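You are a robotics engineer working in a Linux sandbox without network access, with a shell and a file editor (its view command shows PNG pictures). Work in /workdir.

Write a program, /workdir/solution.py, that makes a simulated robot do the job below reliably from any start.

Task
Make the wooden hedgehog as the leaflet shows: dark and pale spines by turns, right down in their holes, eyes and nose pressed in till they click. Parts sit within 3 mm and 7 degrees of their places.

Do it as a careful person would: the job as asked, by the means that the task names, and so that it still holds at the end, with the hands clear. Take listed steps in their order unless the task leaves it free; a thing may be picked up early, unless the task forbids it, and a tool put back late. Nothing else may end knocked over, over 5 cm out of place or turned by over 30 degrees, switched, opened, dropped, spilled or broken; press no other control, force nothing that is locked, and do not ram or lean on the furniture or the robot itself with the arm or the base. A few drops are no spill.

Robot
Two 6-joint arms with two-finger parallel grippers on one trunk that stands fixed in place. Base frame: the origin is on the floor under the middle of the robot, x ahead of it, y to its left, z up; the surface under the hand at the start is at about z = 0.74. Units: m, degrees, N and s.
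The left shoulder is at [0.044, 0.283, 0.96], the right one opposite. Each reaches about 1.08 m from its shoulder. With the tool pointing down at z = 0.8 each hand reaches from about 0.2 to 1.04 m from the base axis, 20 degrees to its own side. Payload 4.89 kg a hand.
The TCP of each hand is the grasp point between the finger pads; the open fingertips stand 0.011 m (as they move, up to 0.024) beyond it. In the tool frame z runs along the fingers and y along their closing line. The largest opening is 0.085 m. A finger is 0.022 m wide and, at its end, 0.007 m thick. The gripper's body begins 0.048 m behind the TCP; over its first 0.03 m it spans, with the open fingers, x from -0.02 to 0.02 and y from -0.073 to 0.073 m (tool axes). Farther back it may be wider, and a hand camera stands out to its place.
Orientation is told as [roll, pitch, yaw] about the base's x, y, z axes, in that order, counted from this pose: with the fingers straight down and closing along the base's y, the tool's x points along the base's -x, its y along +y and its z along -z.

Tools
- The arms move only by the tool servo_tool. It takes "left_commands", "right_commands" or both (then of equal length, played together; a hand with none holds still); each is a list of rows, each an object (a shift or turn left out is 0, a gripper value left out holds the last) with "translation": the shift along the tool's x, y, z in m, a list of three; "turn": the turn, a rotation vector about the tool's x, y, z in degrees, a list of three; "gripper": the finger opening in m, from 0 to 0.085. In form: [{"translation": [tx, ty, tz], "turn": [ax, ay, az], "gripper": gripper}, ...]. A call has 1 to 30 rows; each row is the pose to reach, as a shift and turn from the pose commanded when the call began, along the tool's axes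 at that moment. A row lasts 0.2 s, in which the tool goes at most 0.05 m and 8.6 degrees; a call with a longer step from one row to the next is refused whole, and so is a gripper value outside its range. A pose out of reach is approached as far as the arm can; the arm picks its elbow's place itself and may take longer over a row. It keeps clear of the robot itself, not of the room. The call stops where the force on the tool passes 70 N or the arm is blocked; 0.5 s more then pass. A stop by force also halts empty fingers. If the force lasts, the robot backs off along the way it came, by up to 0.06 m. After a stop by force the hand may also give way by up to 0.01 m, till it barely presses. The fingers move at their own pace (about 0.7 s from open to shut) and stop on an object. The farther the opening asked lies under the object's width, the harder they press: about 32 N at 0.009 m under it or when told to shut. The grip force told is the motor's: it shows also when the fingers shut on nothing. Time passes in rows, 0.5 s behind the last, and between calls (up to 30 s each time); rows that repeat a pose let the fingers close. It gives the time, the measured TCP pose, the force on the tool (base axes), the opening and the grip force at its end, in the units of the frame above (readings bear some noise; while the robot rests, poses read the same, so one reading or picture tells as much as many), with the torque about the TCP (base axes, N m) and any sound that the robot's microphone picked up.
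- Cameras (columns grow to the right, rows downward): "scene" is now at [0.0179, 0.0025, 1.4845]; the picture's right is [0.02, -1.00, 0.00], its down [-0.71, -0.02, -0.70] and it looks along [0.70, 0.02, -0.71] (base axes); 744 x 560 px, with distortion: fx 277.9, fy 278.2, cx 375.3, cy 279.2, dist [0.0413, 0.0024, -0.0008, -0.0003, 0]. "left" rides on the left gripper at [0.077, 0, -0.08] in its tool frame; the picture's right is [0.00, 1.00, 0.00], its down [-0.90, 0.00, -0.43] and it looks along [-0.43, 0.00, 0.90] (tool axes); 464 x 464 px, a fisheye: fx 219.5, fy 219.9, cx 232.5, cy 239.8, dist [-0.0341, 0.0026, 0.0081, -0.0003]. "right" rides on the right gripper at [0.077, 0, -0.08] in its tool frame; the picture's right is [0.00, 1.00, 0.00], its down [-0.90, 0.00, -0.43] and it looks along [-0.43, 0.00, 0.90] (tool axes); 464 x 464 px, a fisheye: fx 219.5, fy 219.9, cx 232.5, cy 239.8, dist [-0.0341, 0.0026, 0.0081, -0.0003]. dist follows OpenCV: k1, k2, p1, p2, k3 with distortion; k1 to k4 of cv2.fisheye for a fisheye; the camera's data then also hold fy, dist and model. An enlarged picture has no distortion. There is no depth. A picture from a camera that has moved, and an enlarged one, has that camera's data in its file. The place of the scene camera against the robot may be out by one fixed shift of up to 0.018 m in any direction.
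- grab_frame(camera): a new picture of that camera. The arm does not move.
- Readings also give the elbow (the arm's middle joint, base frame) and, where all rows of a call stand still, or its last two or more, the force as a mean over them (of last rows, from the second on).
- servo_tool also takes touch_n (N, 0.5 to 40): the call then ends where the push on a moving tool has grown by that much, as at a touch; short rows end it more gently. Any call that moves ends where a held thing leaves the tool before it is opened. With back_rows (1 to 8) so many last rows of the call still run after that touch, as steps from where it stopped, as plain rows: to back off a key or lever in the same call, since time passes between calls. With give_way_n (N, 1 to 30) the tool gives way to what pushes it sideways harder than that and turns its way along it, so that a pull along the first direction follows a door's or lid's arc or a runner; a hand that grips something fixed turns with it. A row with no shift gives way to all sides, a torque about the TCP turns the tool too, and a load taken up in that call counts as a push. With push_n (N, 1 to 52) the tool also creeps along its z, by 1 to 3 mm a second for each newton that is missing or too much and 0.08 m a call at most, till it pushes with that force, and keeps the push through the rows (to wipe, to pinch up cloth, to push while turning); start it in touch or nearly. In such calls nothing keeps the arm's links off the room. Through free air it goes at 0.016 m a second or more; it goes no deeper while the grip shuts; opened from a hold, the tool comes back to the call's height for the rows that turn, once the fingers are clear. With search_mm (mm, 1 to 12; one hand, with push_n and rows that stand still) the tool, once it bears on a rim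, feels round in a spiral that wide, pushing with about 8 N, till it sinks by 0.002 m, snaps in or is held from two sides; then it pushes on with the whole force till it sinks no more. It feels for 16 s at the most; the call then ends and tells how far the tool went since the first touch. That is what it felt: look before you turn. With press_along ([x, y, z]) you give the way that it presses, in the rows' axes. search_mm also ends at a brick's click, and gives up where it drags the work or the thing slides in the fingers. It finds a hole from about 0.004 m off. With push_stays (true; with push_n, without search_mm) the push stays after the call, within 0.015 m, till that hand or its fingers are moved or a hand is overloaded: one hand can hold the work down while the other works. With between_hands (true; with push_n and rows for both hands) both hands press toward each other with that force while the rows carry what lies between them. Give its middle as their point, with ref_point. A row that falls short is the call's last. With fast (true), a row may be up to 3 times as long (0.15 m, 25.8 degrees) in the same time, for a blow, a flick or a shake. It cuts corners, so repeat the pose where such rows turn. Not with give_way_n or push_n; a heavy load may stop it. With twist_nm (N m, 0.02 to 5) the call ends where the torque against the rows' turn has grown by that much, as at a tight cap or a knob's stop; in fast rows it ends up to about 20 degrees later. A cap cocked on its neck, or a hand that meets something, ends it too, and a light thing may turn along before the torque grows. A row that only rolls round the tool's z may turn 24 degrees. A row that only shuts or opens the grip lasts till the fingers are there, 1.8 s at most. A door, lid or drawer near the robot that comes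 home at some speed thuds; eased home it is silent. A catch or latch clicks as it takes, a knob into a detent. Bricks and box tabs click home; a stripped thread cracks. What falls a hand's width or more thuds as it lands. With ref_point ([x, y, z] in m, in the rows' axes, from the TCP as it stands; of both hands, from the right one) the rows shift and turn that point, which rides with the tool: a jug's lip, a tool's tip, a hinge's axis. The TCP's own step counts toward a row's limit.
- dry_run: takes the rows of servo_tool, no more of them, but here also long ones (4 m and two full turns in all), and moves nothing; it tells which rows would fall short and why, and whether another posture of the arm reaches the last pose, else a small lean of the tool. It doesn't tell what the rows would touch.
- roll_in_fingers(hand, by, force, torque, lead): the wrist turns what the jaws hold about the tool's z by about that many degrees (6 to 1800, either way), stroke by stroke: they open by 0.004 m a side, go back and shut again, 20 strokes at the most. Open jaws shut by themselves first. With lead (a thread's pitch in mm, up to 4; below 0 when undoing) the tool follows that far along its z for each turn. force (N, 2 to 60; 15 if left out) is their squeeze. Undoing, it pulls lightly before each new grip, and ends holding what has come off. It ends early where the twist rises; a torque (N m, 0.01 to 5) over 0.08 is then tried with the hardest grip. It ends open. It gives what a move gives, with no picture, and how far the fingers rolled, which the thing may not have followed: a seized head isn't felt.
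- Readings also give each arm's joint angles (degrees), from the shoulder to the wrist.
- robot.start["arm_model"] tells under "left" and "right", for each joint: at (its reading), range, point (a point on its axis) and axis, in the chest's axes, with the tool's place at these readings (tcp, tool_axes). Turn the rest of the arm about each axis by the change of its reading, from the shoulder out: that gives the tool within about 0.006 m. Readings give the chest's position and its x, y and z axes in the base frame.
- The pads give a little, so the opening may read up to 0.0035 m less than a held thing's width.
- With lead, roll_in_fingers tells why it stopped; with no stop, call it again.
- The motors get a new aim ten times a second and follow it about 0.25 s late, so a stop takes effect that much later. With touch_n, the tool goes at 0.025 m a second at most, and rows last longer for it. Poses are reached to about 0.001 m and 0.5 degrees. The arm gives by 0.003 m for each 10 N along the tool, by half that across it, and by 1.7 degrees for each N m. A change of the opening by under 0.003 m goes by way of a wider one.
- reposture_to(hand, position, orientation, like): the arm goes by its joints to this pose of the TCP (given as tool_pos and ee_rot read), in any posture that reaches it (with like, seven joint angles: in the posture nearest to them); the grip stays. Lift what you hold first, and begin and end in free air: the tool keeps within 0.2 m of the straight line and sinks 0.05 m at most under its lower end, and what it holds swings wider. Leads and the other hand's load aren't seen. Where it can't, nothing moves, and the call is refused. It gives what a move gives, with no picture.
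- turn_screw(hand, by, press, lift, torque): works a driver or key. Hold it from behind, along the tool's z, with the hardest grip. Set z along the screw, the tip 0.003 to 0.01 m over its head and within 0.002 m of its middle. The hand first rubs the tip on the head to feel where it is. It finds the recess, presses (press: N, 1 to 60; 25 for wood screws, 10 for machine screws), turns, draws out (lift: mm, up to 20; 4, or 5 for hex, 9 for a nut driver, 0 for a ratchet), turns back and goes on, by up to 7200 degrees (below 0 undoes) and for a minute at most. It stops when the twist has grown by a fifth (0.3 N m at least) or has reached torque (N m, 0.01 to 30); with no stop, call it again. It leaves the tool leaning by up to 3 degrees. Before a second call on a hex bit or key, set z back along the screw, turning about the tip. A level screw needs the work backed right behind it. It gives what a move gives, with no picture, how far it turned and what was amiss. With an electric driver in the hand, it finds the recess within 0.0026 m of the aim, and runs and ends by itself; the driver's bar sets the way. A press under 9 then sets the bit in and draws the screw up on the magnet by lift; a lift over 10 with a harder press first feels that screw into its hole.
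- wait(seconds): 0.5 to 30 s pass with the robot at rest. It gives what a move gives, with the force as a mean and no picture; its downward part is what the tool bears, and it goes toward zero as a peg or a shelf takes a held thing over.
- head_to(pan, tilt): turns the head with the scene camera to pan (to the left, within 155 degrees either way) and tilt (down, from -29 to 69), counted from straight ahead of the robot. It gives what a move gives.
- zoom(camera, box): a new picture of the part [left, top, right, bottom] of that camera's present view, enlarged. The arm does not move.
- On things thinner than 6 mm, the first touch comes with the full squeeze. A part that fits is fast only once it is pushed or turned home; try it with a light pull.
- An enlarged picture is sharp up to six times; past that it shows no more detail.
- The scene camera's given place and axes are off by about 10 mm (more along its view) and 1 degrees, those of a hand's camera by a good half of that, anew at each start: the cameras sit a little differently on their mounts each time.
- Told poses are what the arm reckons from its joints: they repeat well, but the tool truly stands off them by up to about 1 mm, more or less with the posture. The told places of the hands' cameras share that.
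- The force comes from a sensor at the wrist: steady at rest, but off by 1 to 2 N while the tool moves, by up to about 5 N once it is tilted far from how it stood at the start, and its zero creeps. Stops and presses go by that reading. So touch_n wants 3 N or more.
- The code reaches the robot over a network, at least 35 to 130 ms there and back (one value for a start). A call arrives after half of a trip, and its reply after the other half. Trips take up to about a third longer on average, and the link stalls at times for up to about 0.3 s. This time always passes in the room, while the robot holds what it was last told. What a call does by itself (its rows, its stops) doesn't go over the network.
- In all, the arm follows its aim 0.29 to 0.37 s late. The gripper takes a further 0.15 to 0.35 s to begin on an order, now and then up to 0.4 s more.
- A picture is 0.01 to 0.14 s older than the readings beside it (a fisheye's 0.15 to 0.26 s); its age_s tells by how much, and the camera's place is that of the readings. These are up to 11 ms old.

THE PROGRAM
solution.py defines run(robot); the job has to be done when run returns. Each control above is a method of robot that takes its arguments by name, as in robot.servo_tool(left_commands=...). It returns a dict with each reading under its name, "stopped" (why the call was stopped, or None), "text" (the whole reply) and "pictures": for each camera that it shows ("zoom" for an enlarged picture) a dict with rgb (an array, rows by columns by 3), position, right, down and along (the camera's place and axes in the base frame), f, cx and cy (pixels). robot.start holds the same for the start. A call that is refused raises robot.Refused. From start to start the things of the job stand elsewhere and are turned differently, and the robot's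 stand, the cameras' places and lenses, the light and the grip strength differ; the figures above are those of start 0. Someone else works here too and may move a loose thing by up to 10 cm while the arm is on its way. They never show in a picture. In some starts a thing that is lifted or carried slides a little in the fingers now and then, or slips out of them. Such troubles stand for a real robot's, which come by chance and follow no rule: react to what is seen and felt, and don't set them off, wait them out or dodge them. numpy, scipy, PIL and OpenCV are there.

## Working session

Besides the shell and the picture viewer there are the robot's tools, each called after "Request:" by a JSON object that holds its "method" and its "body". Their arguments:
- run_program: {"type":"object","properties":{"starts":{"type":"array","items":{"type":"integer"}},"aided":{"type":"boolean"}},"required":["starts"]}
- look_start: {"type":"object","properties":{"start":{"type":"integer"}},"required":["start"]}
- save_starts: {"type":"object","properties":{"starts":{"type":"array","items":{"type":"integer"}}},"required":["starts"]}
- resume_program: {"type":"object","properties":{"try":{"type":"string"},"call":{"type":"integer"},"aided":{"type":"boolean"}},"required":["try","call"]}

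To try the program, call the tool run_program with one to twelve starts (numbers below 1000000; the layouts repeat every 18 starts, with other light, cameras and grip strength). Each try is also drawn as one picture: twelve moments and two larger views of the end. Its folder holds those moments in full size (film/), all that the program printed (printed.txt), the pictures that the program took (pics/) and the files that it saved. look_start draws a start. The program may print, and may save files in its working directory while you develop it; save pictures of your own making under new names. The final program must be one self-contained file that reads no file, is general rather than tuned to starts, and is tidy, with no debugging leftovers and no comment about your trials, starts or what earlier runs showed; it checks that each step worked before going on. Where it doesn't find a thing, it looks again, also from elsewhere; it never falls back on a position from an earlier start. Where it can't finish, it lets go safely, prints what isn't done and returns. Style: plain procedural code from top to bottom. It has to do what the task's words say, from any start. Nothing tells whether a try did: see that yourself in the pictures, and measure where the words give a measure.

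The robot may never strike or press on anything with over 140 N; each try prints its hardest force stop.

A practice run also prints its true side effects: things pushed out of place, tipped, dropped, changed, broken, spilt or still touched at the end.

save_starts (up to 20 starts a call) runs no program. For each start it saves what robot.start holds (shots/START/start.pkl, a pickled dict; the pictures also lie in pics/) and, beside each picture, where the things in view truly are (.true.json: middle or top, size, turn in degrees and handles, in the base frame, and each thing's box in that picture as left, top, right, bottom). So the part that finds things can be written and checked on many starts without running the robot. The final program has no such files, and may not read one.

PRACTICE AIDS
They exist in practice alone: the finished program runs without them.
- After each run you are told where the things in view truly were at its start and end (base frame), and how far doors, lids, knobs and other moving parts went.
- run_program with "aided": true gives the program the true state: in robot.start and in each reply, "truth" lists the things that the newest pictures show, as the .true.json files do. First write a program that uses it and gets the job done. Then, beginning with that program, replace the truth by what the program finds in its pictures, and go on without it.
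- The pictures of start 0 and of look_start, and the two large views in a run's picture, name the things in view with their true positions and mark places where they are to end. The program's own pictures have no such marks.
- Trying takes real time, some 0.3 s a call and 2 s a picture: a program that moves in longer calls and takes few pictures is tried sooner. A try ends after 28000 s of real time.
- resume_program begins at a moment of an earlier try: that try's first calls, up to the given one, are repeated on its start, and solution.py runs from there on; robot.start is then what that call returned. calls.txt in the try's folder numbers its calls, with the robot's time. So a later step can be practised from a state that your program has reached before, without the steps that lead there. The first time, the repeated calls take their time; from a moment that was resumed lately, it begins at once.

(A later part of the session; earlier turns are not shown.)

```bash
cd /workdir && ls -la . src dev && wc -l src/*.py && cat build.sh && grep -n "^def " src/*.py
```

```text
.:
total 144
drwxr-xr-x  9 agent agent  4096 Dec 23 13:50 .
drwxr-xr-x 22 root  root   4096 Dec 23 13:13 ..
drwxr-xr-x  2 agent agent  4096 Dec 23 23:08 __pycache__
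-rwxr-xr-x  1 agent agent   250 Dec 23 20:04 build.sh
drwxr-xr-x  2 agent agent  4096 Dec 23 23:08 dev
-rw-r--r--  1 agent agent   394 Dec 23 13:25 lm.py
-rw-r--r--  1 agent agent   666 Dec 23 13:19 mont.py
drwxr-xr-x  2 agent agent  4096 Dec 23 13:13 pics
drwxr-xr-x 97 agent agent  4096 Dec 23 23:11 runs
drwxr-xr-x 20 agent agent  4096 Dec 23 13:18 shots
-rw-r--r--  1 agent agent 97371 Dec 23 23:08 solution.py
drwxr-xr-x  2 agent agent  4096 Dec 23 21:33 src
drwxr-xr-x  3 agent agent  4096 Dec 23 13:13 start0

dev:
total 108
drwxr-xr-x 2 agent agent 4096 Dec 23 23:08 .
drwxr-xr-x 9 agent agent 4096 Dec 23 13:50 ..
-rwxr-xr-x 1 agent agent  232 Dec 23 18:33 b2.sh
-rw-r--r-- 1 agent agent 3461 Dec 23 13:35 base.py
-rwxr-xr-x 1 agent agent  369 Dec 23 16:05 brief.sh
-rw-r--r-- 1 agent agent 1446 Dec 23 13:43 col.py
-rw-r--r-- 1 agent agent 1744 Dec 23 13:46 cover.py
-rw-r--r-- 1 agent agent  734 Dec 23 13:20 e1.py
-rw-r--r-- 1 agent agent 1938 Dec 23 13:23 e2.py
-rw-r--r-- 1 agent agent 3717 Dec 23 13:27 e3.py
-rw-r--r-- 1 agent agent 1480 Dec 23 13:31 e4.py
-rw-r--r-- 1 agent agent 2078 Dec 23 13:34 e5.py
-rw-r--r-- 1 agent agent 1656 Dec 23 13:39 e6.py
-rw-r--r-- 1 agent agent  683 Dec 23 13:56 ed.py
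-rw-r--r-- 1 agent agent 2621 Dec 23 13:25 fit1.py
-rw-r--r-- 1 agent agent 3143 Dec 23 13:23 fit2.py
-rw-r--r-- 1 agent agent 1080 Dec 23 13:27 fit3.py
-rw-r--r-- 1 agent agent 1117 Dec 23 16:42 ins.py
-rw-r--r-- 1 agent agent 1662 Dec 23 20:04 lint.py
-rw-r--r-- 1 agent agent 6570 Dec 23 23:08 log.py
-rw-r--r-- 1 agent agent  905 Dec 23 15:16 mc.py
-rw-r--r-- 1 agent agent 2275 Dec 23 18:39 off.py
-rw-r--r-- 1 agent agent 1179 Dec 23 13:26 ortho.py
-rw-r--r-- 1 agent agent  511 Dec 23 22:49 p.py
-rw-r--r-- 1 agent agent 1114 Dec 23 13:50 show.py
-rw-r--r-- 1 agent agent  625 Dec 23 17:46 v.py

src:
total 116
drwxr-xr-x 2 agent agent  4096 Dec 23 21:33 .
drwxr-xr-x 9 agent agent  4096 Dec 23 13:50 ..
-rw-r--r-- 1 agent agent  4390 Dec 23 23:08 1_head.py
-rw-r--r-- 1 agent agent  8589 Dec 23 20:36 2_geom.py
-rw-r--r-- 1 agent agent  9008 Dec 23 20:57 3_plan.py
-rw-r--r-- 1 agent agent  5899 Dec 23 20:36 4_move.py
-rw-r--r-- 1 agent agent 16377 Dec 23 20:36 5_see.py
-rw-r--r-- 1 agent agent  6887 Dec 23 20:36 6a_find.py
-rw-r--r-- 1 agent agent 11995 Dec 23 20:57 6b_loose.py
-rw-r--r-- 1 agent agent 14959 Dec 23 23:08 7_hand.py
-rw-r--r-- 1 agent agent  6655 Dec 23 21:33 8_body.py
-rw-r--r-- 1 agent agent  5140 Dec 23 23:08 9_run.py
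  103 src/1_head.py
  232 src/2_geom.py
  194 src/3_plan.py
  147 src/4_move.py
  329 src/5_see.py
  155 src/6a_find.py
  249 src/6b_loose.py
  337 src/7_hand.py
  133 src/8_body.py
  144 src/9_run.py
 2023 total
#!/bin/sh
# build.sh [extra files] -> solution.py
cd /workdir && python3 - src/[0-9]*.py "$@" <<'P' && python3 -m py_compile solution.py
import sys
open('solution.py','w').write("\n\n\n".join(open(f).read().strip("\n") for f in sys.argv[1:])+"\n")
P
src/2_geom.py:3:def length(v):
src/2_geom.py:7:def unit(v):
src/2_geom.py:12:def turn(vector):
src/2_geom.py:16:def spin(yaw):
src/2_geom.py:21:def turn_vector(matrix):
src/2_geom.py:25:def angle_between(a, b):
src/2_geom.py:29:def swing(a, b):
src/2_geom.py:34:def wrap(angle):
src/2_geom.py:38:def ring(axis, count):
src/2_geom.py:45:def grid(*axes):
src/2_geom.py:49:def placed(pose, points):
src/2_geom.py:54:def tool_axes(yaw, pitch=0.0):
src/2_geom.py:58:def hand_for(point):
src/2_geom.py:62:def wrist_yaw(hand, axes):
src/2_geom.py:70:def spare_reach(hand, tcp, axes):
src/2_geom.py:85:def hole_place(step, body):
src/2_geom.py:90:def make_part(kind, foot, axis):
src/2_geom.py:94:def middle_of(part):
src/2_geom.py:98:def part_around(kind, middle, axis):
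src/2_geom.py:102:def lying_part(kind, spot, heading):
src/2_geom.py:108:def seated_part(step, body):
src/2_geom.py:113:def known_parts():
src/2_geom.py:117:def body_extreme(normals):
src/2_geom.py:125:def body_outline():
src/2_geom.py:131:def body_skin():
src/2_geom.py:145:def balls(points, radius):
src/2_geom.py:149:def part_balls(part):
src/2_geom.py:160:def rack_balls(rack):
src/2_geom.py:165:def body_balls(body, steps):
src/2_geom.py:170:def map_cell(points):
src/2_geom.py:174:def room_on_mat(points):
src/2_geom.py:179:def surroundings(without=None):
src/2_geom.py:185:def obstacles(without=None, without_step=None):
src/2_geom.py:192:def fingertip_at(opening):
src/2_geom.py:197:def gripper_boxes(opening):
src/2_geom.py:216:def clearance(tcp, axes, opening, things, within=200):
src/3_plan.py:7:def grip_span(grasp):
src/3_plan.py:14:def grip_width(grasp):
src/3_plan.py:18:def opening_for(grasp, gap=NARROW_GAP):
src/3_plan.py:22:def make_grasp(kind, lean, offset, bite, twist=0, along=0):
src/3_plan.py:32:def is_lying(part):
src/3_plan.py:36:def is_on_its_head(part):
src/3_plan.py:40:def grasps_for(part, target):
src/3_plan.py:64:def frame_of(axis):
src/3_plan.py:69:def poses_round(grasp, place):
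src/3_plan.py:75:def way_out(place):
src/3_plan.py:80:def best_pose(hand, grasp, place, opening, things):
src/3_plan.py:100:def best_pick(hand, grasp, part, things):
src/3_plan.py:109:def choose_plan(parts, targets, moving=None):
src/3_plan.py:126:def free_spots():
src/3_plan.py:139:def standing_places(kind):
src/3_plan.py:145:def resting_places(kind):
src/3_plan.py:150:def letting_go_place(part, place):
src/3_plan.py:157:def next_moves(parts, entry):
src/3_plan.py:170:def plan_toward(stock, entry, choosy):
src/3_plan.py:187:def entry_place(step):
src/4_move.py:3:def tool_pose(hand):
src/4_move.py:9:def opening_of(hand):
src/4_move.py:13:def force_on(hand):
src/4_move.py:17:def servo(hand, rows, **options):
src/4_move.py:28:def set_fingers(hand, opening):
src/4_move.py:32:def poses_between(hand, start, end, step):
src/4_move.py:43:def aimed_pose(hand):
src/4_move.py:48:def note_aim(hand, tcp, axes, doubt):
src/4_move.py:58:def move(hand, stops, step=40.0, opening=None, touch=None):
src/4_move.py:80:def shift(hand, by, **options):
src/4_move.py:85:def in_room(grasp, tcp, axes):
src/4_move.py:90:def in_tool(part, tcp, axes):
src/4_move.py:94:def room_along(hand, start, end, opening, things):
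src/4_move.py:105:def go_over(hand, tcp, axes, opening=None):
src/4_move.py:117:def parking_pose(hand):
src/4_move.py:121:def watching_pose(hand):
src/4_move.py:126:def is_at(hand, pose):
src/4_move.py:130:def wait_at(hand, pose):
src/4_move.py:135:def travel(hand, tcp, axes, opening=None):
src/5_see.py:3:def read_mount(hand):
src/5_see.py:12:def camera_of(view, nudge=0.0):
src/5_see.py:18:def project(view, points, nudge=0.0):
src/5_see.py:24:def ray_through(view, pixels):
src/5_see.py:29:def on_plane(view, pixels, height):
src/5_see.py:34:def pixels_per_mm(view, point):
src/5_see.py:39:def look_up(image, pixels, outside=0):
src/5_see.py:45:def paint(view, image, cloud, value):
src/5_see.py:50:def blot_out(view, hand):
src/5_see.py:59:def make_view(hand, picture, target):
src/5_see.py:78:def take_view(hand, centre, radius):
src/5_see.py:94:def sight_line(bearing):
src/5_see.py:98:def look_at(hand, point, radius, distance, yaw=0.0, pitch=0.0, bearing=15.0, opening=WIDE_OPEN):
src/5_see.py:122:def contour(pixels, cloud, spacing):
src/5_see.py:135:def hidden(place, points, blockers):
src/5_see.py:143:def edge_strength(view, pixels, normals, change, offsets):
src/5_see.py:160:def best_amounts(strength, offsets, rates, drift):
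src/5_see.py:187:def moved(points, pivot, motion):
src/5_see.py:191:def fit_shape(views, shape, pivot, ways, reaches, blockers, solid=False):
src/5_see.py:223:def share_on_edges(pieces):
src/5_see.py:228:def ways_to_move(shifts=(), turns=(), camera=()):
src/5_see.py:233:def globe(count):
src/5_see.py:240:def body_cloud():
src/5_see.py:245:def rack_cloud():
src/5_see.py:249:def body_shape(body):
src/5_see.py:259:def part_shape(part):
src/5_see.py:271:def blockers_for(hand, skip_step=None, skip_part=None, load=True, body=None):
src/5_see.py:281:def fit_body(views, body, slack, height_slack=0.7, camera=()):
src/5_see.py:290:def fit_part(views, part, ways, reach, blockers, pivot=None):
src/5_see.py:298:def fit_ball(views, bead, shifts, blockers):
src/5_see.py:305:def search_on_mat(view, cloud, warmth, centre, span, yaws):
src/6a_find.py:3:def wide_views(hand):
src/6a_find.py:9:def view_middle(view):
src/6a_find.py:13:def search_body(view, centre, span):
src/6a_find.py:29:def find_body(hand):
src/6a_find.py:47:def feel_crown(hand):
src/6a_find.py:65:def calibrate(hand):
src/6a_find.py:100:def find_rack(hand, wide):
src/6a_find.py:121:def disc(radius):
src/6a_find.py:125:def map_table(views):
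src/6b_loose.py:3:def hand_near(point):
src/6b_loose.py:8:def may_hold_a_part(points):
src/6b_loose.py:15:def all_of(*degrees):
src/6b_loose.py:19:def bead_score(view, kind):
src/6b_loose.py:39:def spot_beads(view, kind, least):
src/6b_loose.py:50:def spine_colour(view, kind):
src/6b_loose.py:65:def search_spine(views, kind):
src/6b_loose.py:103:def look_twice(hand, point, radius):
src/6b_loose.py:118:def crossing(first, second):
src/6b_loose.py:125:def floor_under(point):
src/6b_loose.py:131:def all_blockers(hand, skip_step=None):
src/6b_loose.py:136:def at_rest(part):
src/6b_loose.py:145:def inspect_bead(hand, kind, near):
src/6b_loose.py:178:def inspect_spine(hand, kind, near):
src/6b_loose.py:189:def notice_part(view, kind):
src/6b_loose.py:204:def is_missing(kind):
src/6b_loose.py:208:def search_views(near):
src/6b_loose.py:219:def find_missing(kind):
src/6b_loose.py:231:def survey():
src/7_hand.py:3:def forget(part):
src/7_hand.py:8:def still_holds(hand):
src/7_hand.py:22:def second_look(hand, part):
src/7_hand.py:37:def pick_up(plan):
src/7_hand.py:67:def side_views(hand, point):
src/7_hand.py:85:def look_at_load(hand):
src/7_hand.py:119:def track_body(views):
src/7_hand.py:127:def lined_up(hand, foot, axis):
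src/7_hand.py:134:def sink(hand, rim, axis, depths):
src/7_hand.py:139:def enter(hand, rim, axis, free):
src/7_hand.py:156:def reach_bottom(hand, rim, axis, depth, free):
src/7_hand.py:164:def draw_out(hand, axis, free):
src/7_hand.py:179:def lower_into(hand, rim, axis, depth):
src/7_hand.py:188:def let_go(hand, out):
src/7_hand.py:198:def carry_over(hand, place):
src/7_hand.py:208:def stand_up(hand, place):
src/7_hand.py:230:def lay_down(hand, tcp, axes):
src/7_hand.py:240:def set_aside(hand):
src/7_hand.py:251:def looking_height(hand, rim, axis):
src/7_hand.py:262:def insert(hand, step):
src/7_hand.py:288:def standing_out(views, step):
src/7_hand.py:301:def is_in_hole(hand, step):
src/7_hand.py:311:def press_home(step):
src/8_body.py:13:def reach_for_holes(body):
src/8_body.py:26:def after_stroke(body, stroke):
src/8_body.py:32:def nose_grips():
src/8_body.py:44:def grips_at(body, grips):
src/8_body.py:48:def usable_grips(body, grips, things, margin):
src/8_body.py:55:def shortfall(body, strays):
src/8_body.py:63:def plan_drag(grips, strays):
src/8_body.py:89:def drag_body(strokes, grips):
src/8_body.py:119:def move_body(strays):
src/9_run.py:3:def carry_out(plan, step, entry):
src/9_run.py:17:def fill_hole(step):
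src/9_run.py:42:def open_steps():
src/9_run.py:46:def reopen_if_gone(step):
src/9_run.py:52:def take_step(step):
src/9_run.py:66:def build():
src/9_run.py:76:def check_work():
src/9_run.py:90:def begin(robot):
src/9_run.py:113:def make_hedgehog():
src/9_run.py:123:def report():
src/9_run.py:129:def run(robot):
```

```bash
cd /workdir && cat src/1_head.py src/2_geom.py src/3_plan.py src/4_move.py
```

```text
"""Builds the wooden hedgehog: eyes, nose, then the spines row by row from the front.

Lengths are in mm and angles in degrees. Places are in base axes, with z counted from the mat.
A part's place is its foot (the end that goes into a hole) and its axis (from the foot outward).
"""
import heapq
from functools import cache
from itertools import chain, product
from types import SimpleNamespace

import cv2
import numpy as np
from scipy.ndimage import gaussian_filter1d
from scipy.optimize import least_squares
from scipy.spatial.transform import Rotation

# ---------------------------------------------------------------- the robot

HANDS = ("left", "right")
SIDE = {"left": 1, "right": -1}
OTHER = {"left": "right", "right": "left"}
UP = np.array([0.0, 0.0, 1.0])
FINGERS_DOWN = np.diag([-1.0, 1.0, -1.0])
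TABLE_HEIGHT = 740.0
ARM_ROOT = np.array([60.0, 420.0, 220.0])
ARM_LENGTH, ARM_OFFSET, WRIST_OFFSET, HAND_LENGTH = 817.0, 134.0, 100.0, 241.7
FINGERTIP = 24.0
FINGER_LINK = 58.0
PALM = [(-20, 20), (-45, 45), (-75, -53)]
WIDE_OPEN = 85.0
PICK_GAP, NARROW_GAP = 10.0, 4.5  # how much wider than a part the fingers open
PAD_GIVE = 0.1  # mm for each newton on the fingertips
CALIBRATION_VIEWS = [(330, -20, 0, 20), (200, 70, 28, 22), (170, -20, -20, 12), (180, -110, 28, 26)]
CHECKING_VIEWS = [(0, 25), (-65, -22), (0, -22), (65, -22)]
SURVEY_SPOTS = [(780.0, 120.0), (760.0, -20.0), (720.0, 260.0)]
PARKING = np.array([560.0, 380.0, 270.0])
WATCH_POST = np.array([-50.0, 290.0, 235.0])  # from the body
WATCH_YAW, WATCH_PITCH = -80.0, -40.0

# ---------------------------------------------------------------- the kit

# The body is the hull of two ellipsoids (centre, half axes); its snout points along its -x.
BODY_LUMPS = np.array([[[22.07, 0, 14.11], [59.96, 49.92, 45.41]],
                       [[-67.78, 0, 13.83], [13.41, 13.16, 12.39]]])

CROWN = np.array([22.0, 0.0, 59.3])

# The leaflet's steps: the part, the middle of its hole's rim, the hole's lean back and sideways.
STEPS = [
    ("eye", (-38.38, 12.59, 34.74), 0, 0),
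    ("eye", (-38.38, -12.59, 34.74), 0, 0),
    ("nose", (-68.43, 0, 24.01), 0, 0),
    ("pale", (-2.03, 0, 54.78), -12.1, 0),
    ("dark", (-0.92, 22.48, 49.71), -12.1, 14.4),
    ("dark", (-0.92, -22.48, 49.71), -12.1, -14.4),
    ("dark", (20.9, 0, 58.64), 1.5, 0),
    ("pale", (20.69, 25.93, 51.88), 1.5, 15.8),
    ("pale", (20.69, -25.93, 51.88), 1.5, -15.8),
    ("pale", (43.75, 0, 55.4), 14.8, 0),
    ("dark", (42.01, 25.14, 49.12), 14.8, 16.2),
    ("dark", (42.01, -25.14, 49.12), 14.8, -16.2),
    ("dark", (63.52, 0, 45.46), 27.4, 0),
    ("pale", (61.22, 20.41, 41.55), 27.4, 15.5),
    ("pale", (61.22, -20.41, 41.55), 27.4, -15.5),
]
KINDS = [kind for kind, *_ in STEPS]
RIMS = np.array([rim for _, rim, *_ in STEPS])
HOLE_SLOPES = np.array([(*np.tan(np.radians(lean)), 1) for _, _, *lean in STEPS])
NOSE_STEP = KINDS.index("nose")

# A spine's radius along its length, from the foot.
SPINE_PROFILE = np.array([(0, 2.9), (1.2, 4), (19, 4), (19.1, 4.8), (20.5, 6), (30, 6),
                          (35.5, 5.65), (48, 4.5), (60.6, 3.1), (75.6, 1.45), (76.5, 0.8)])
SPINE_LENGTH = 76.5
EDGE_SHADE = 0.1  # a round part's edge shows this much within its true outline
SPINES = ("dark", "pale")
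COUNT = {"eye": 2, "nose": 1, "dark": 6, "pale": 6}
STEM_RADIUS = 3.0
RADIUS = {"eye": 6.0, "nose": 8.0, "dark": 6.0, "pale": 6.0}
DARK_RADIUS = {"eye": 5.5, "nose": 7.7}  # a glass bead's very rim mirrors what is behind it
THICKEST_AT = {"eye": 14.0, "nose": 17.0, "dark": 28.0, "pale": 28.0}
HOLE_RADIUS = {"eye": 3.2, "nose": 3.2, "dark": 4.13, "pale": 4.13}
HOLE_DEPTH = {"eye": 7.7, "nose": 7.2, "dark": 13.8, "pale": 13.8}
CLEAR_RISE = {"eye": 35, "nose": 35, "dark": 82, "pale": 82}
ENTRY_DEPTH = 4.0
DEPTH_SLACK = 2.5
WEDGED_PULL = 1.7  # newtons; somewhat less than it takes to tip the body
REST_GAP = 4.0

RACK_HALF = np.array([85.0, 42.0])
RACK_HEIGHT = 20.0
RACK_BED = 18.0  # what is put on a rack bears at this height
SLOT_DEPTH = 14.0
RACK_SLOTS = [(x, y, RACK_BED - SLOT_DEPTH) for x in (-18.5, 23.5, 65.5) for y in (-20.0, 20.0)]
CLUTTER_HEIGHT = 85.0
UNSEEN = 0.35  # how likely a hidden pixel is taken to show what is sought
MAP_PITCH = 4
MAP_XS, MAP_YS = np.arange(480, 1100, MAP_PITCH), np.arange(-560, 560, MAP_PITCH)

# What the program knows at the moment; begin() tells what is in it.
world = SimpleNamespace()


# ---------------------------------------------------------------- geometry

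def length(v):
    return np.linalg.norm(v, axis=-1)


def unit(v):
    v = np.asarray(v, float)
    return v / np.maximum(length(v), 1e-9)[..., None]


def turn(vector):
    return Rotation.from_rotvec(np.array(vector, float), degrees=True).as_matrix()


def spin(yaw):
    cos, sin = np.cos(np.radians(yaw)), np.sin(np.radians(yaw))
    return np.array([[cos, -sin, 0], [sin, cos, 0], [0, 0, 1]])


def turn_vector(matrix):
    return Rotation.from_matrix(matrix).as_rotvec(degrees=True)


def angle_between(a, b):
    return np.degrees(np.arctan2(length(np.cross(a, b)), np.sum(a * b, axis=-1)))


def swing(a, b):
    """The smallest turn that takes direction a to direction b."""
    return turn(unit(np.cross(a, b)) * angle_between(a, b)[..., None])


def wrap(angle):
    return (angle + 180) % 360 - 180


def ring(axis, count):
    """Directions all round an axis."""
    first = unit(np.cross(axis, [0, 1, 0] if abs(axis[1]) < 0.9 else [1, 0, 0]))
    angles = np.arange(count)[:, None] * 2 * np.pi / count
    return np.cos(angles) * first + np.sin(angles) * np.cross(axis, first)


def grid(*axes):
    return np.stack(np.meshgrid(*axes, indexing="ij"), -1).reshape(-1, len(axes)).astype(float)


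def placed(pose, points):
    """Points of a thing that stands at pose = (x, y, z, yaw), in base axes."""
    return pose[:3] + np.asarray(points, float) @ spin(pose[3]).T


def tool_axes(yaw, pitch=0.0):
    return spin(yaw) @ turn([0, pitch, 0]) @ FINGERS_DOWN


def hand_for(point):
    return "left" if point[1] > 0 else "right"


def wrist_yaw(hand, axes):
    """How far the tool is rolled about its own z, counted within the wrist's range."""
    upright = axes @ FINGERS_DOWN
    yaw = np.degrees(np.arctan2(upright[..., 1, 0] - upright[..., 0, 1],
                                upright[..., 0, 0] + upright[..., 1, 1]))
    return wrap(yaw + 20 * SIDE[hand]) - 20 * SIDE[hand]


def spare_reach(hand, tcp, axes):
    """How much farther the arm could stretch at these poses; below zero where it cannot go."""
    side = SIDE[hand]
    wrist = tcp - axes[..., 2] * HAND_LENGTH - ARM_ROOT * [1, side, 1]
    heading = (np.arctan2(wrist[..., 1], wrist[..., 0])
               + side * np.arcsin(ARM_OFFSET / np.maximum(length(wrist[..., :2]), ARM_OFFSET)))
    across = np.stack([-np.sin(heading), np.cos(heading), 0 * heading], -1)
    link = unit(np.cross(axes[..., 2], across))
    spare = ARM_LENGTH - length(wrist + side * ARM_OFFSET * across - WRIST_OFFSET * link)
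    roll = angle_between(link, -axes[..., 0])
    bend = abs(angle_between(across, axes[..., 2]) - 90)
    twist = abs(wrist_yaw(hand, axes) + 20 * side)
    return np.where((roll < 155) & (twist < 150) & (bend < 62), spare, -100.0)


def hole_place(step, body):
    """The rim's middle and the axis of a step's hole."""
    return placed(body, RIMS[step]), unit(HOLE_SLOPES[step]) @ spin(body[3]).T


def make_part(kind, foot, axis):
    return SimpleNamespace(kind=kind, foot=np.array(foot, float), axis=unit(axis))


def middle_of(part):
    return part.foot + part.axis * THICKEST_AT[part.kind]


def part_around(kind, middle, axis):
    return make_part(kind, middle - unit(axis) * THICKEST_AT[kind], axis)


def lying_part(kind, spot, heading):
    """A part as it rests on a level spot, its top toward a level direction."""
    slope = 0 if kind in SPINES else (RADIUS[kind] - STEM_RADIUS) / THICKEST_AT[kind]
    return part_around(kind, spot + UP * RADIUS[kind], heading + UP * slope)


def seated_part(step, body):
    rim, axis = hole_place(step, body)
    return make_part(KINDS[step], rim - axis * HOLE_DEPTH[KINDS[step]], axis)


def known_parts():
    return world.parts + [seated_part(step, world.body) for step in world.filled]


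def body_extreme(normals):
    """The body's outermost point in each direction, in its own axes."""
    back, snout = (centre + normals * half ** 2 / length(normals * half)[..., None]
                   for centre, half in BODY_LUMPS)
    return np.where(np.sum((back - snout) * normals, -1, keepdims=True) > 0, back, snout)


@cache
def body_outline():
    corners = body_extreme(ring(UP, 24))
    return np.concatenate([corners + (np.roll(corners, 1, axis=0) - corners) * share for share in np.arange(5) / 5])


@cache
def body_skin():
    """Points all over the body's upper side, in its own axes."""
    count = np.arange(260)
    height = (count + 0.5) / len(count)
    flat = np.sqrt(1 - height ** 2)
    dome = np.c_[flat * np.cos(count * 2.4), flat * np.sin(count * 2.4), height]
    points = [BODY_LUMPS[0, 0] + dome * BODY_LUMPS[0, 1], BODY_LUMPS[1, 0] + dome[::9] * BODY_LUMPS[1, 1]]
    arch = np.linspace(0, np.pi, 13)
    normals = np.c_[np.full(13, -0.43), np.cos(arch), np.sin(arch)]
    back, snout = (centre + normals * half ** 2 / length(normals * half)[:, None] for centre, half in BODY_LUMPS)
    points += [back + (snout - back) * share for share in np.linspace(0.1, 0.9, 10)]
    return np.concatenate(points)


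def balls(points, radius):
    return np.c_[points, np.broadcast_to(radius, len(points))]


def part_balls(part):
    """A part as a row of balls (x, y, z, radius)."""
    if part.kind in SPINES:
        stations = np.linspace(4, SPINE_LENGTH - 1.5, 16)
        radii = np.interp(stations, *SPINE_PROFILE.T)
    else:
        stations = np.array([STEM_RADIUS, THICKEST_AT[part.kind]])
        radii = [STEM_RADIUS, RADIUS[part.kind]]
    return balls(part.foot + stations[:, None] * part.axis, radii)


def rack_balls(rack):
    top = grid(np.linspace(-1, 1, 25), np.linspace(-1, 1, 13), [1]) * [*RACK_HALF - 0.5, RACK_HEIGHT - 1]
    return balls(placed(rack, top), 1.0)


def body_balls(body, steps):
    return np.concatenate([balls(placed(body, body_skin()), 0.5)]
                          + [part_balls(seated_part(step, body)) for step in steps])


def map_cell(points):
    return (points[..., 1::-1] - [MAP_YS[0], MAP_XS[0]]) / MAP_PITCH


def room_on_mat(points):
    """How far points lie within the mat's edges."""
    return np.minimum(points[..., :2] - world.mat_from, world.mat_to - points[..., :2]).min(-1)


def surroundings(without=None):
    """Everything on the mat but the hedgehog, as balls (x, y, z, radius)."""
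    return np.concatenate([world.clutter] + [rack_balls(rack) for rack in world.racks.values()]
                          + [part_balls(part) for part in world.parts if part is not without])


def obstacles(without=None, without_step=None):
    if world.body is None:
        return surroundings(without)
    steps = [step for step in world.filled if step != without_step]
    return np.concatenate([surroundings(without), body_balls(world.body, steps)])


def fingertip_at(opening):
    """How far beyond the TCP the fingertips stand; they draw back as they open."""
    return FINGERTIP - FINGER_LINK + np.sqrt(FINGER_LINK ** 2 - (opening / 2 - 5) ** 2)


def gripper_boxes(opening):
    """The hand as boxes (x, |y| and z ranges in tool axes), for fingers that open this far."""
    half = opening / 2
    tip = fingertip_at(opening)
    return np.array([
        [(-11, 11), (half - 5, half + 7.5), (tip - 38, min(tip + 1, FINGERTIP))],
        [(-7.5, 7.5), (half - 5, half + 14), (tip - 42, tip - 5.5)],
        [(-14, 14), (0, half + 19), (-50, tip - 39)],
        [(-14, 14), (0, half + 35), (-50, tip - 44)],
        [(-19.5, 19.5), (0, half + 15), (-70, tip - 48)],
        [(-14, 14), (0, half + 44), (-70, tip - 54)],
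        [(-20, 20), (0, 73), (-100, -45)],
        [(-42, 42), (0, 45), (-150, -85)],
        [(52, 103), (0, 24), (-125, -75)],
        [(-60, -30), (0, 24), (-128, -77)],
        [(-52, 52), (0, 52), (-300, -150)],
    ], np.float32)


def clearance(tcp, axes, opening, things, within=200):
    """The hand's least distance from the things and the mat, for each of many poses."""
    boxes = gripper_boxes(opening)
    spans = boxes.copy()
    spans[:, 1, 0] = -boxes[:, 1, 1]
    least = 3 * (tcp[:, 2] + (spans * axes[:, None, 2, :, None]).min(3).sum(2).min(1))
    middle = tcp[:, :2].mean(0)
    things = things[length(things[:, :2] - middle) < within + length(tcp[:, :2] - middle).max()]
    if len(things):
        x, y, z = ((things[:, :3] - tcp[:, None]) @ axes).astype(np.float32).transpose(2, 0, 1).copy()
        squares = np.inf
        for box in boxes:
            squares = np.minimum(squares, sum((v - v.clip(*span)) ** 2 for v, span in zip((x, abs(y), z), box)))
        least = np.minimum(least, (np.sqrt(squares) - things[:, 3]).min(1))
    return least


# ---------------------------------------------------------------- choosing grasps
# A grasp is a part's place in the tool's axes.

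EASY_MERIT = 28.0


def grip_span(grasp):
    """From where to where a part takes up the closing line between the pads."""
    x, y, _, radius = part_balls(grasp).T
    between = abs(x) < max(12, abs(x).min() + 1)
    return (y - radius)[between].min(), (y + radius)[between].max()


def grip_width(grasp):
    return np.ptp(grip_span(grasp))


def opening_for(grasp, gap=NARROW_GAP):
    return min(grip_width(grasp) + gap, WIDE_OPEN)


def make_grasp(kind, lean, offset, bite, twist=0, along=0):
    """A grasp in which the part's foot leans toward the hand camera by `lean`, turned by `twist`.

    Its thickest place, or one `along` from it, is `offset` off the pads' middle and `bite` within their tips."""
    axis = spin(twist) @ turn([0, lean, 0]) @ -UP
    grasp = part_around(kind, [offset, 0, 0] - axis * along, axis)
    grasp.foot += [0, -np.mean(grip_span(grasp)), fingertip_at(grip_width(grasp)) - bite]
    return grasp


def is_lying(part):
    return part.axis[2] < 0.7


def is_on_its_head(part):
    return part.axis[2] < -0.99


def grasps_for(part, target):
    """Ways to hold a part on its way to a place, each with what speaks against it."""
    kind = part.kind
    if is_on_its_head(part):
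        return [(make_grasp(kind, lean, offset, 3.5), 0)
                for lean in (135, 160, 180, -160, -135) for offset in (-7.5, 7.5)]
    if is_lying(target) and kind in SPINES:
        across = [(make_grasp(kind, lean, 0, 4.5, along=along), abs(along) / 10)
                  for lean in (40, 60, 75, 90, -90, -105, -120, -140) for along in (0, -18, -30, 22, 44)]
        by_the_ends = [(make_grasp(kind, 90, offset, 4.5, side * (90 - skew)), 8 + abs(offset + skew) / 3)
                       for side in (1, -1) for offset, skew in ((0, 0), (7, 0), (-7, 0), (7, 7), (-7, -7))]
        return across + by_the_ends
    if is_lying(target):
        return [(make_grasp(kind, lean, offset, 4.5, twist), abs(twist) / 10 + abs(offset) / 5)
                for lean in (75, -75) for twist in (0, 25, -25, 90) for offset in (-7, 0, 7)]
    if is_lying(part):
        leans, alongs = ((35, 42, 50, 58), (0, 5.5)) if kind in SPINES else ((22, 28, 34, 40), (0,))
        return [(make_grasp(kind, lean, -7.5, 3.5, along=along), along / 4) for lean in leans for along in alongs]
    offsets, bites = ((-5, 0, 5), (2.5, 0)) if kind in SPINES else ((-8, -6, 0, 6, 8), (4, 3))
    return [(make_grasp(kind, lean, offset, bite),
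             abs(lean - 5) / 20 + abs(offset) / 10 + 4 * (abs(offset) > 6) + (bite < bites[0]))
            for lean in (0, 10, 20, 30) for offset in offsets for bite in bites]


def frame_of(axis):
    level = unit(np.cross(UP, axis)) if abs(axis[2]) < 0.999 else np.array([0.0, 1.0, 0.0])
    return np.c_[axis, unit(np.cross(np.cross(axis, level), axis)), unit(np.cross(axis, level))]


def poses_round(grasp, place):
    """Tool poses, all round the part's axis, that bring a part held like this to that place."""
    axes = turn(np.arange(0, 360, 5)[:, None] * place.axis) @ frame_of(place.axis) @ frame_of(grasp.axis).T
    return place.foot - axes @ grasp.foot, axes


def way_out(place):
    """Standing parts are drawn out along their axis, lying ones are lifted."""
    return UP if is_lying(place) else place.axis


def best_pose(hand, grasp, place, opening, things):
    """The best of those poses, with its merit; a merit below zero means that none will do."""
    tcp, axes = poses_round(grasp, place)
    out = way_out(place)
    spare = np.minimum(spare_reach(hand, tcp, axes), spare_reach(hand, tcp + CLEAR_RISE[place.kind] * out, axes))
    tilt = angle_between(axes[:, :, 2], -UP)
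    usable = (spare > 6) & (tilt < 58)
    if is_lying(place):
        usable &= abs(axes[:, 2, 1]) < 0.2
    if not usable.any():
        return SimpleNamespace(merit=-100.0)
    tcp, axes, spare, tilt = tcp[usable], axes[usable], spare[usable], tilt[usable]
    room = np.minimum(clearance(tcp, axes, opening, things), clearance(tcp + 18 * out, axes, opening, things))
    comfort = (np.minimum(spare, 40) / 20 - 4 * np.exp(-spare / 8) - tilt / 40
               - (abs(wrist_yaw(hand, axes) + 20 * SIDE[hand]) / 100) ** 2)
    merit = np.where(room > 0.5, 16 + comfort - 10 * np.exp(-np.maximum(room - 0.5, 0) / 2), room - 1)
    best = merit.argmax()
    return SimpleNamespace(tcp=tcp[best], axes=axes[best], opening=opening, merit=merit[best])


def best_pick(hand, grasp, part, things):
    """The best pose for taking a part; the fingers open less where nothing else will do."""
    pose = best_pose(hand, grasp, part, opening_for(grasp, PICK_GAP), things)
    if -10 < pose.merit < 0:
        pose = best_pose(hand, grasp, part, opening_for(grasp), things)
        pose.merit /= 3
    return pose


def choose_plan(parts, targets, moving=None):
    """The best part, place, hand, grasp and picking pose for bringing one of the parts to one of the places.

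    `moving` is a part that will be out of the way by then. After setbacks, other plans get a chance."""
    plans = []
    for part, target, hand in product(parts, targets, HANDS):
        things = obstacles(moving or part)
        for grasp, drawback in grasps_for(part, target):
            pick = best_pick(hand, grasp, part, things)
            put = best_pose(hand, grasp, target, opening_for(grasp), things) if pick.merit > 0 else pick
            if put.merit > 0:
                merit = put.merit + pick.merit - drawback + 0.7 * (hand == hand_for(part.foot))
                plans.append(SimpleNamespace(part=part, target=target, hand=hand, grasp=grasp,
                                             pick=pick, put=put, merit=merit))
    return max(plans, key=lambda plan: plan.merit + world.chance.normal(0, 1.5 * world.setbacks), default=None)


def free_spots():
    """A few spots on the mat with much room around them, where the hands reach well."""
    middle = np.mean(list(world.racks.values()), axis=0)[:3] - [100, 0, 0]
    spots = middle + grid(np.arange(-120, 130, 20), np.arange(-360, 370, 20), [0])
    room = np.minimum(length(spots[:, None, :2] - obstacles()[:, :2]).min(1), room_on_mat(spots) + 5)
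    merit = np.minimum(room, 65) - length(spots - middle) / 25
    chosen = []
    for _ in range(3):
        chosen.append(spots[merit.argmax()])
        merit[length(spots - chosen[-1]) < 120] = -999
    return chosen


def standing_places(kind):
    """Places for a part to stand: a spine in an empty slot of its rack, a bead on a free spot."""
    feet = placed(world.racks[kind], RACK_SLOTS) if kind in SPINES else free_spots()
    return [make_part(kind, foot, UP) for foot in feet if all(length(foot - part.foot) > 10 for part in world.parts)]


def resting_places(kind):
    """Places for a part to lie, a little over the free spots."""
    return [lying_part(kind, spot + UP * REST_GAP, heading) for spot in free_spots() for heading in ring(UP, 8)]


def letting_go_place(part, place):
    """Where a part is let go to end up at a place: a bead on its head is left aslant, and tips over."""
    if is_on_its_head(part) and is_lying(place):
        return part_around(part.kind, middle_of(place), place.axis * [1, 1, 0] - UP)
    return place


def next_moves(parts, entry):
    """Plans that go straight to a hole, then such as stand a part up or lay it down where it can go on."""
    yield choose_plan(parts, [entry])
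    part, targets = parts[0], [entry]
    for places in (standing_places(part.kind), resting_places(part.kind)):
        onward = sorted(filter(None, (choose_plan([place], targets, moving=part) for place in places)),
                        key=lambda plan: length(plan.part.foot - part.foot) / 150 - plan.merit)
        stopovers = [plan.part for plan in onward[:4]]
        for stopover in stopovers:
            yield choose_plan([part], [letting_go_place(part, stopover)])
        targets += stopovers[:2]


def plan_toward(stock, entry, choosy):
    """The next move toward filling a hole; parts that lie astray are used up first.

    When choosy, it rather takes a lying part by an easy detour than by a cramped straight way."""
    standing = [part for part in stock if not is_lying(part)]
    groups = [[part] for part in stock if is_lying(part)] + [standing[:2], standing[2:]]
    for parts in filter(None, groups):
        cramped = []
        for plan in filter(None, next_moves(parts, entry)):
            if plan.merit > EASY_MERIT or not (choosy and is_lying(plan.part)):
                return plan
            cramped.append(plan)
        if cramped:
            return max(cramped, key=lambda plan: plan.merit)
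    return None


def entry_place(step):
    """Where a part is let go: a spine right down in its hole, a bead with its stem begun."""
    part = seated_part(step, world.body)
    if part.kind not in SPINES:
        part.foot += UP * (HOLE_DEPTH[part.kind] - ENTRY_DEPTH)
    return part


# ---------------------------------------------------------------- moving

def tool_pose(hand):
    tcp = np.array(world.reading[hand + "_tool_pos"]) * 1000 - world.origin[hand]
    axes = Rotation.from_euler("xyz", world.reading[hand + "_ee_rot"], degrees=True).as_matrix()
    return tcp, axes @ FINGERS_DOWN


def opening_of(hand):
    return world.reading[hand + "_grip_width"] * 1000


def force_on(hand):
    return np.array(world.reading[hand + "_ft_force"])


def servo(hand, rows, **options):
    """Plays rows, counts the beads that are heard to click in or pop out, and tells of any stop."""
    try:
        world.reading = world.robot.servo_tool(**{hand + "_commands": rows}, **options)
    except world.robot.Refused as refusal:
        return f"refused: {refusal}"
    heard = " ".join(line for line in world.reading["text"].splitlines() if line.startswith("heard"))
    world.clicks += heard.count("snap") + heard.count("click") - heard.count("pop")
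    return world.reading["stopped"]


def set_fingers(hand, opening):
    servo(hand, [{"gripper": opening / 1000}])


def poses_between(hand, start, end, step):
    """Evenly spaced poses up to the end; the wrist rolls the way that its range allows."""
    yaws = [wrist_yaw(hand, axes) for _, axes in (start, end)]
    tilts = [turn_vector(swing(-UP, axes[:, 2])) for _, axes in (start, end)]
    angle = abs(yaws[1] - yaws[0]) + length(tilts[1] - tilts[0])
    count = int(max(length(end[0] - start[0]) / step, angle / 8)) + 1
    return [(start[0] + (end[0] - start[0]) * share,
             turn(tilts[0] + (tilts[1] - tilts[0]) * share) @ tool_axes(yaws[0] + (yaws[1] - yaws[0]) * share))
            for share in np.arange(1, count + 1) / count]


def aimed_pose(hand):
    """The pose that the arm was last told: rows count from it, not from where the tool is."""
    return world.aim[hand].tcp - world.origin[hand], world.aim[hand].axes


def note_aim(hand, tcp, axes, doubt):
    """Notes the arm's aim, drawn toward the measured pose as far as it is in doubt (0 to 1)."""
    place, true_axes = tool_pose(hand)
    aim = world.aim[hand]
    aim.tcp = tcp + (place - tcp) * doubt + world.origin[hand]
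    aim.axes = turn(turn_vector(true_axes @ axes.T) * doubt) @ axes
    if doubt:
        aim.doubt = max(doubt / (1 + doubt), 0.1)


def move(hand, stops, step=40.0, opening=None, touch=None):
    """Goes through poses (tcp, axes), and tells why it was stopped, if it was."""
    path = [aimed_pose(hand)]
    for stop in stops:
        path += poses_between(hand, path[-1], stop, step)
    path = path[1:] + ([] if touch else path[-1:])
    options = {"touch_n": touch} if touch else {}
    fingers = {} if opening is None else {"gripper": opening / 1000}
    while path:
        tcp, axes = aimed_pose(hand)
        leg, path = path[:30], path[30:]
        rows = [{"translation": ((place - tcp) @ axes / 1000).tolist(),
                 "turn": turn_vector(axes.T @ aim).tolist(), **fingers} for place, aim in leg]
        stopped = servo(hand, rows, **options)
        if not stopped and length(tool_pose(hand)[0] - leg[-1][0]) > (15 if touch else 3):
            stopped = "the arm fell short"
        note_aim(hand, *leg[-1], 1 if stopped else 0 if touch else world.aim[hand].doubt)
        if stopped:
            return stopped
    return None


def shift(hand, by, **options):
    tcp, axes = aimed_pose(hand)
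    return move(hand, [(tcp + by, axes)], **options)


def in_room(grasp, tcp, axes):
    """The place of a part that is held like this by a tool at that pose."""
    return make_part(grasp.kind, tcp + axes @ grasp.foot, axes @ grasp.axis)


def in_tool(part, tcp, axes):
    return make_part(part.kind, (part.foot - tcp) @ axes, part.axis @ axes)


def room_along(hand, start, end, opening, things):
    """The least distance that the hand and its load keep from the things on a straight way."""
    tcp, axes = map(np.array, zip(start, *poses_between(hand, start, end, 12.0)))
    room = clearance(tcp, axes, opening, things).min()
    if world.held[hand]:
        load = part_balls(world.held[hand])[:8:2]
        places = (tcp[:, None] + load[:, :3] @ axes.transpose(0, 2, 1)).reshape(-1, 1, 3)
        room = min(room, (length(places - things[:, :3]) - things[:, 3]).min(initial=99) - 7)
    return room


def go_over(hand, tcp, axes, opening=None):
    """Goes to a pose over whatever is in the way."""
    here, here_axes = aimed_pose(hand)
    things = obstacles()
    widest = max(opening_of(hand), opening or 0)
    for height in np.arange(min(here[2], tcp[2], 250), 270, 15):
        way = [(np.r_[here[:2], max(here[2], height)], here_axes), (np.r_[tcp[:2], max(tcp[2], height)], axes)]
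        if room_along(hand, *way, widest, things) > 12:
            break
    return move(hand, way + [(tcp, axes)], opening=opening)


def parking_pose(hand):
    return PARKING * [1, SIDE[hand], 1], FINGERS_DOWN


def watching_pose(hand):
    """A pose well beside the body, with the hand's camera turned to it."""
    return world.body[:3] + WATCH_POST * [1, SIDE[hand], 1], tool_axes(WATCH_YAW * SIDE[hand], WATCH_PITCH)


def is_at(hand, pose):
    return length(tool_pose(hand)[0] - pose[0]) < 30


def wait_at(hand, pose):
    if not is_at(hand, pose):
        go_over(hand, *pose, opening=WIDE_OPEN)


def travel(hand, tcp, axes, opening=None):
    """Goes to a pose, after the other hand has made way: to watch if there is room, else to park."""
    other = OTHER[hand]
    pose = parking_pose(other)
    if len(world.calibrated) == 2:
        post, post_axes = watching_pose(other)
        watcher = balls(post - np.arange(30, 400, 50)[:, None] * post_axes[:, 2], 65)
        if SIDE[other] * (post - tcp)[1] > 150 and clearance(tcp[None], axes[None], WIDE_OPEN, watcher, 999)[0] > 20:
            pose = post, post_axes
    wait_at(other, pose)
    return go_over(hand, tcp, axes, opening)
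```

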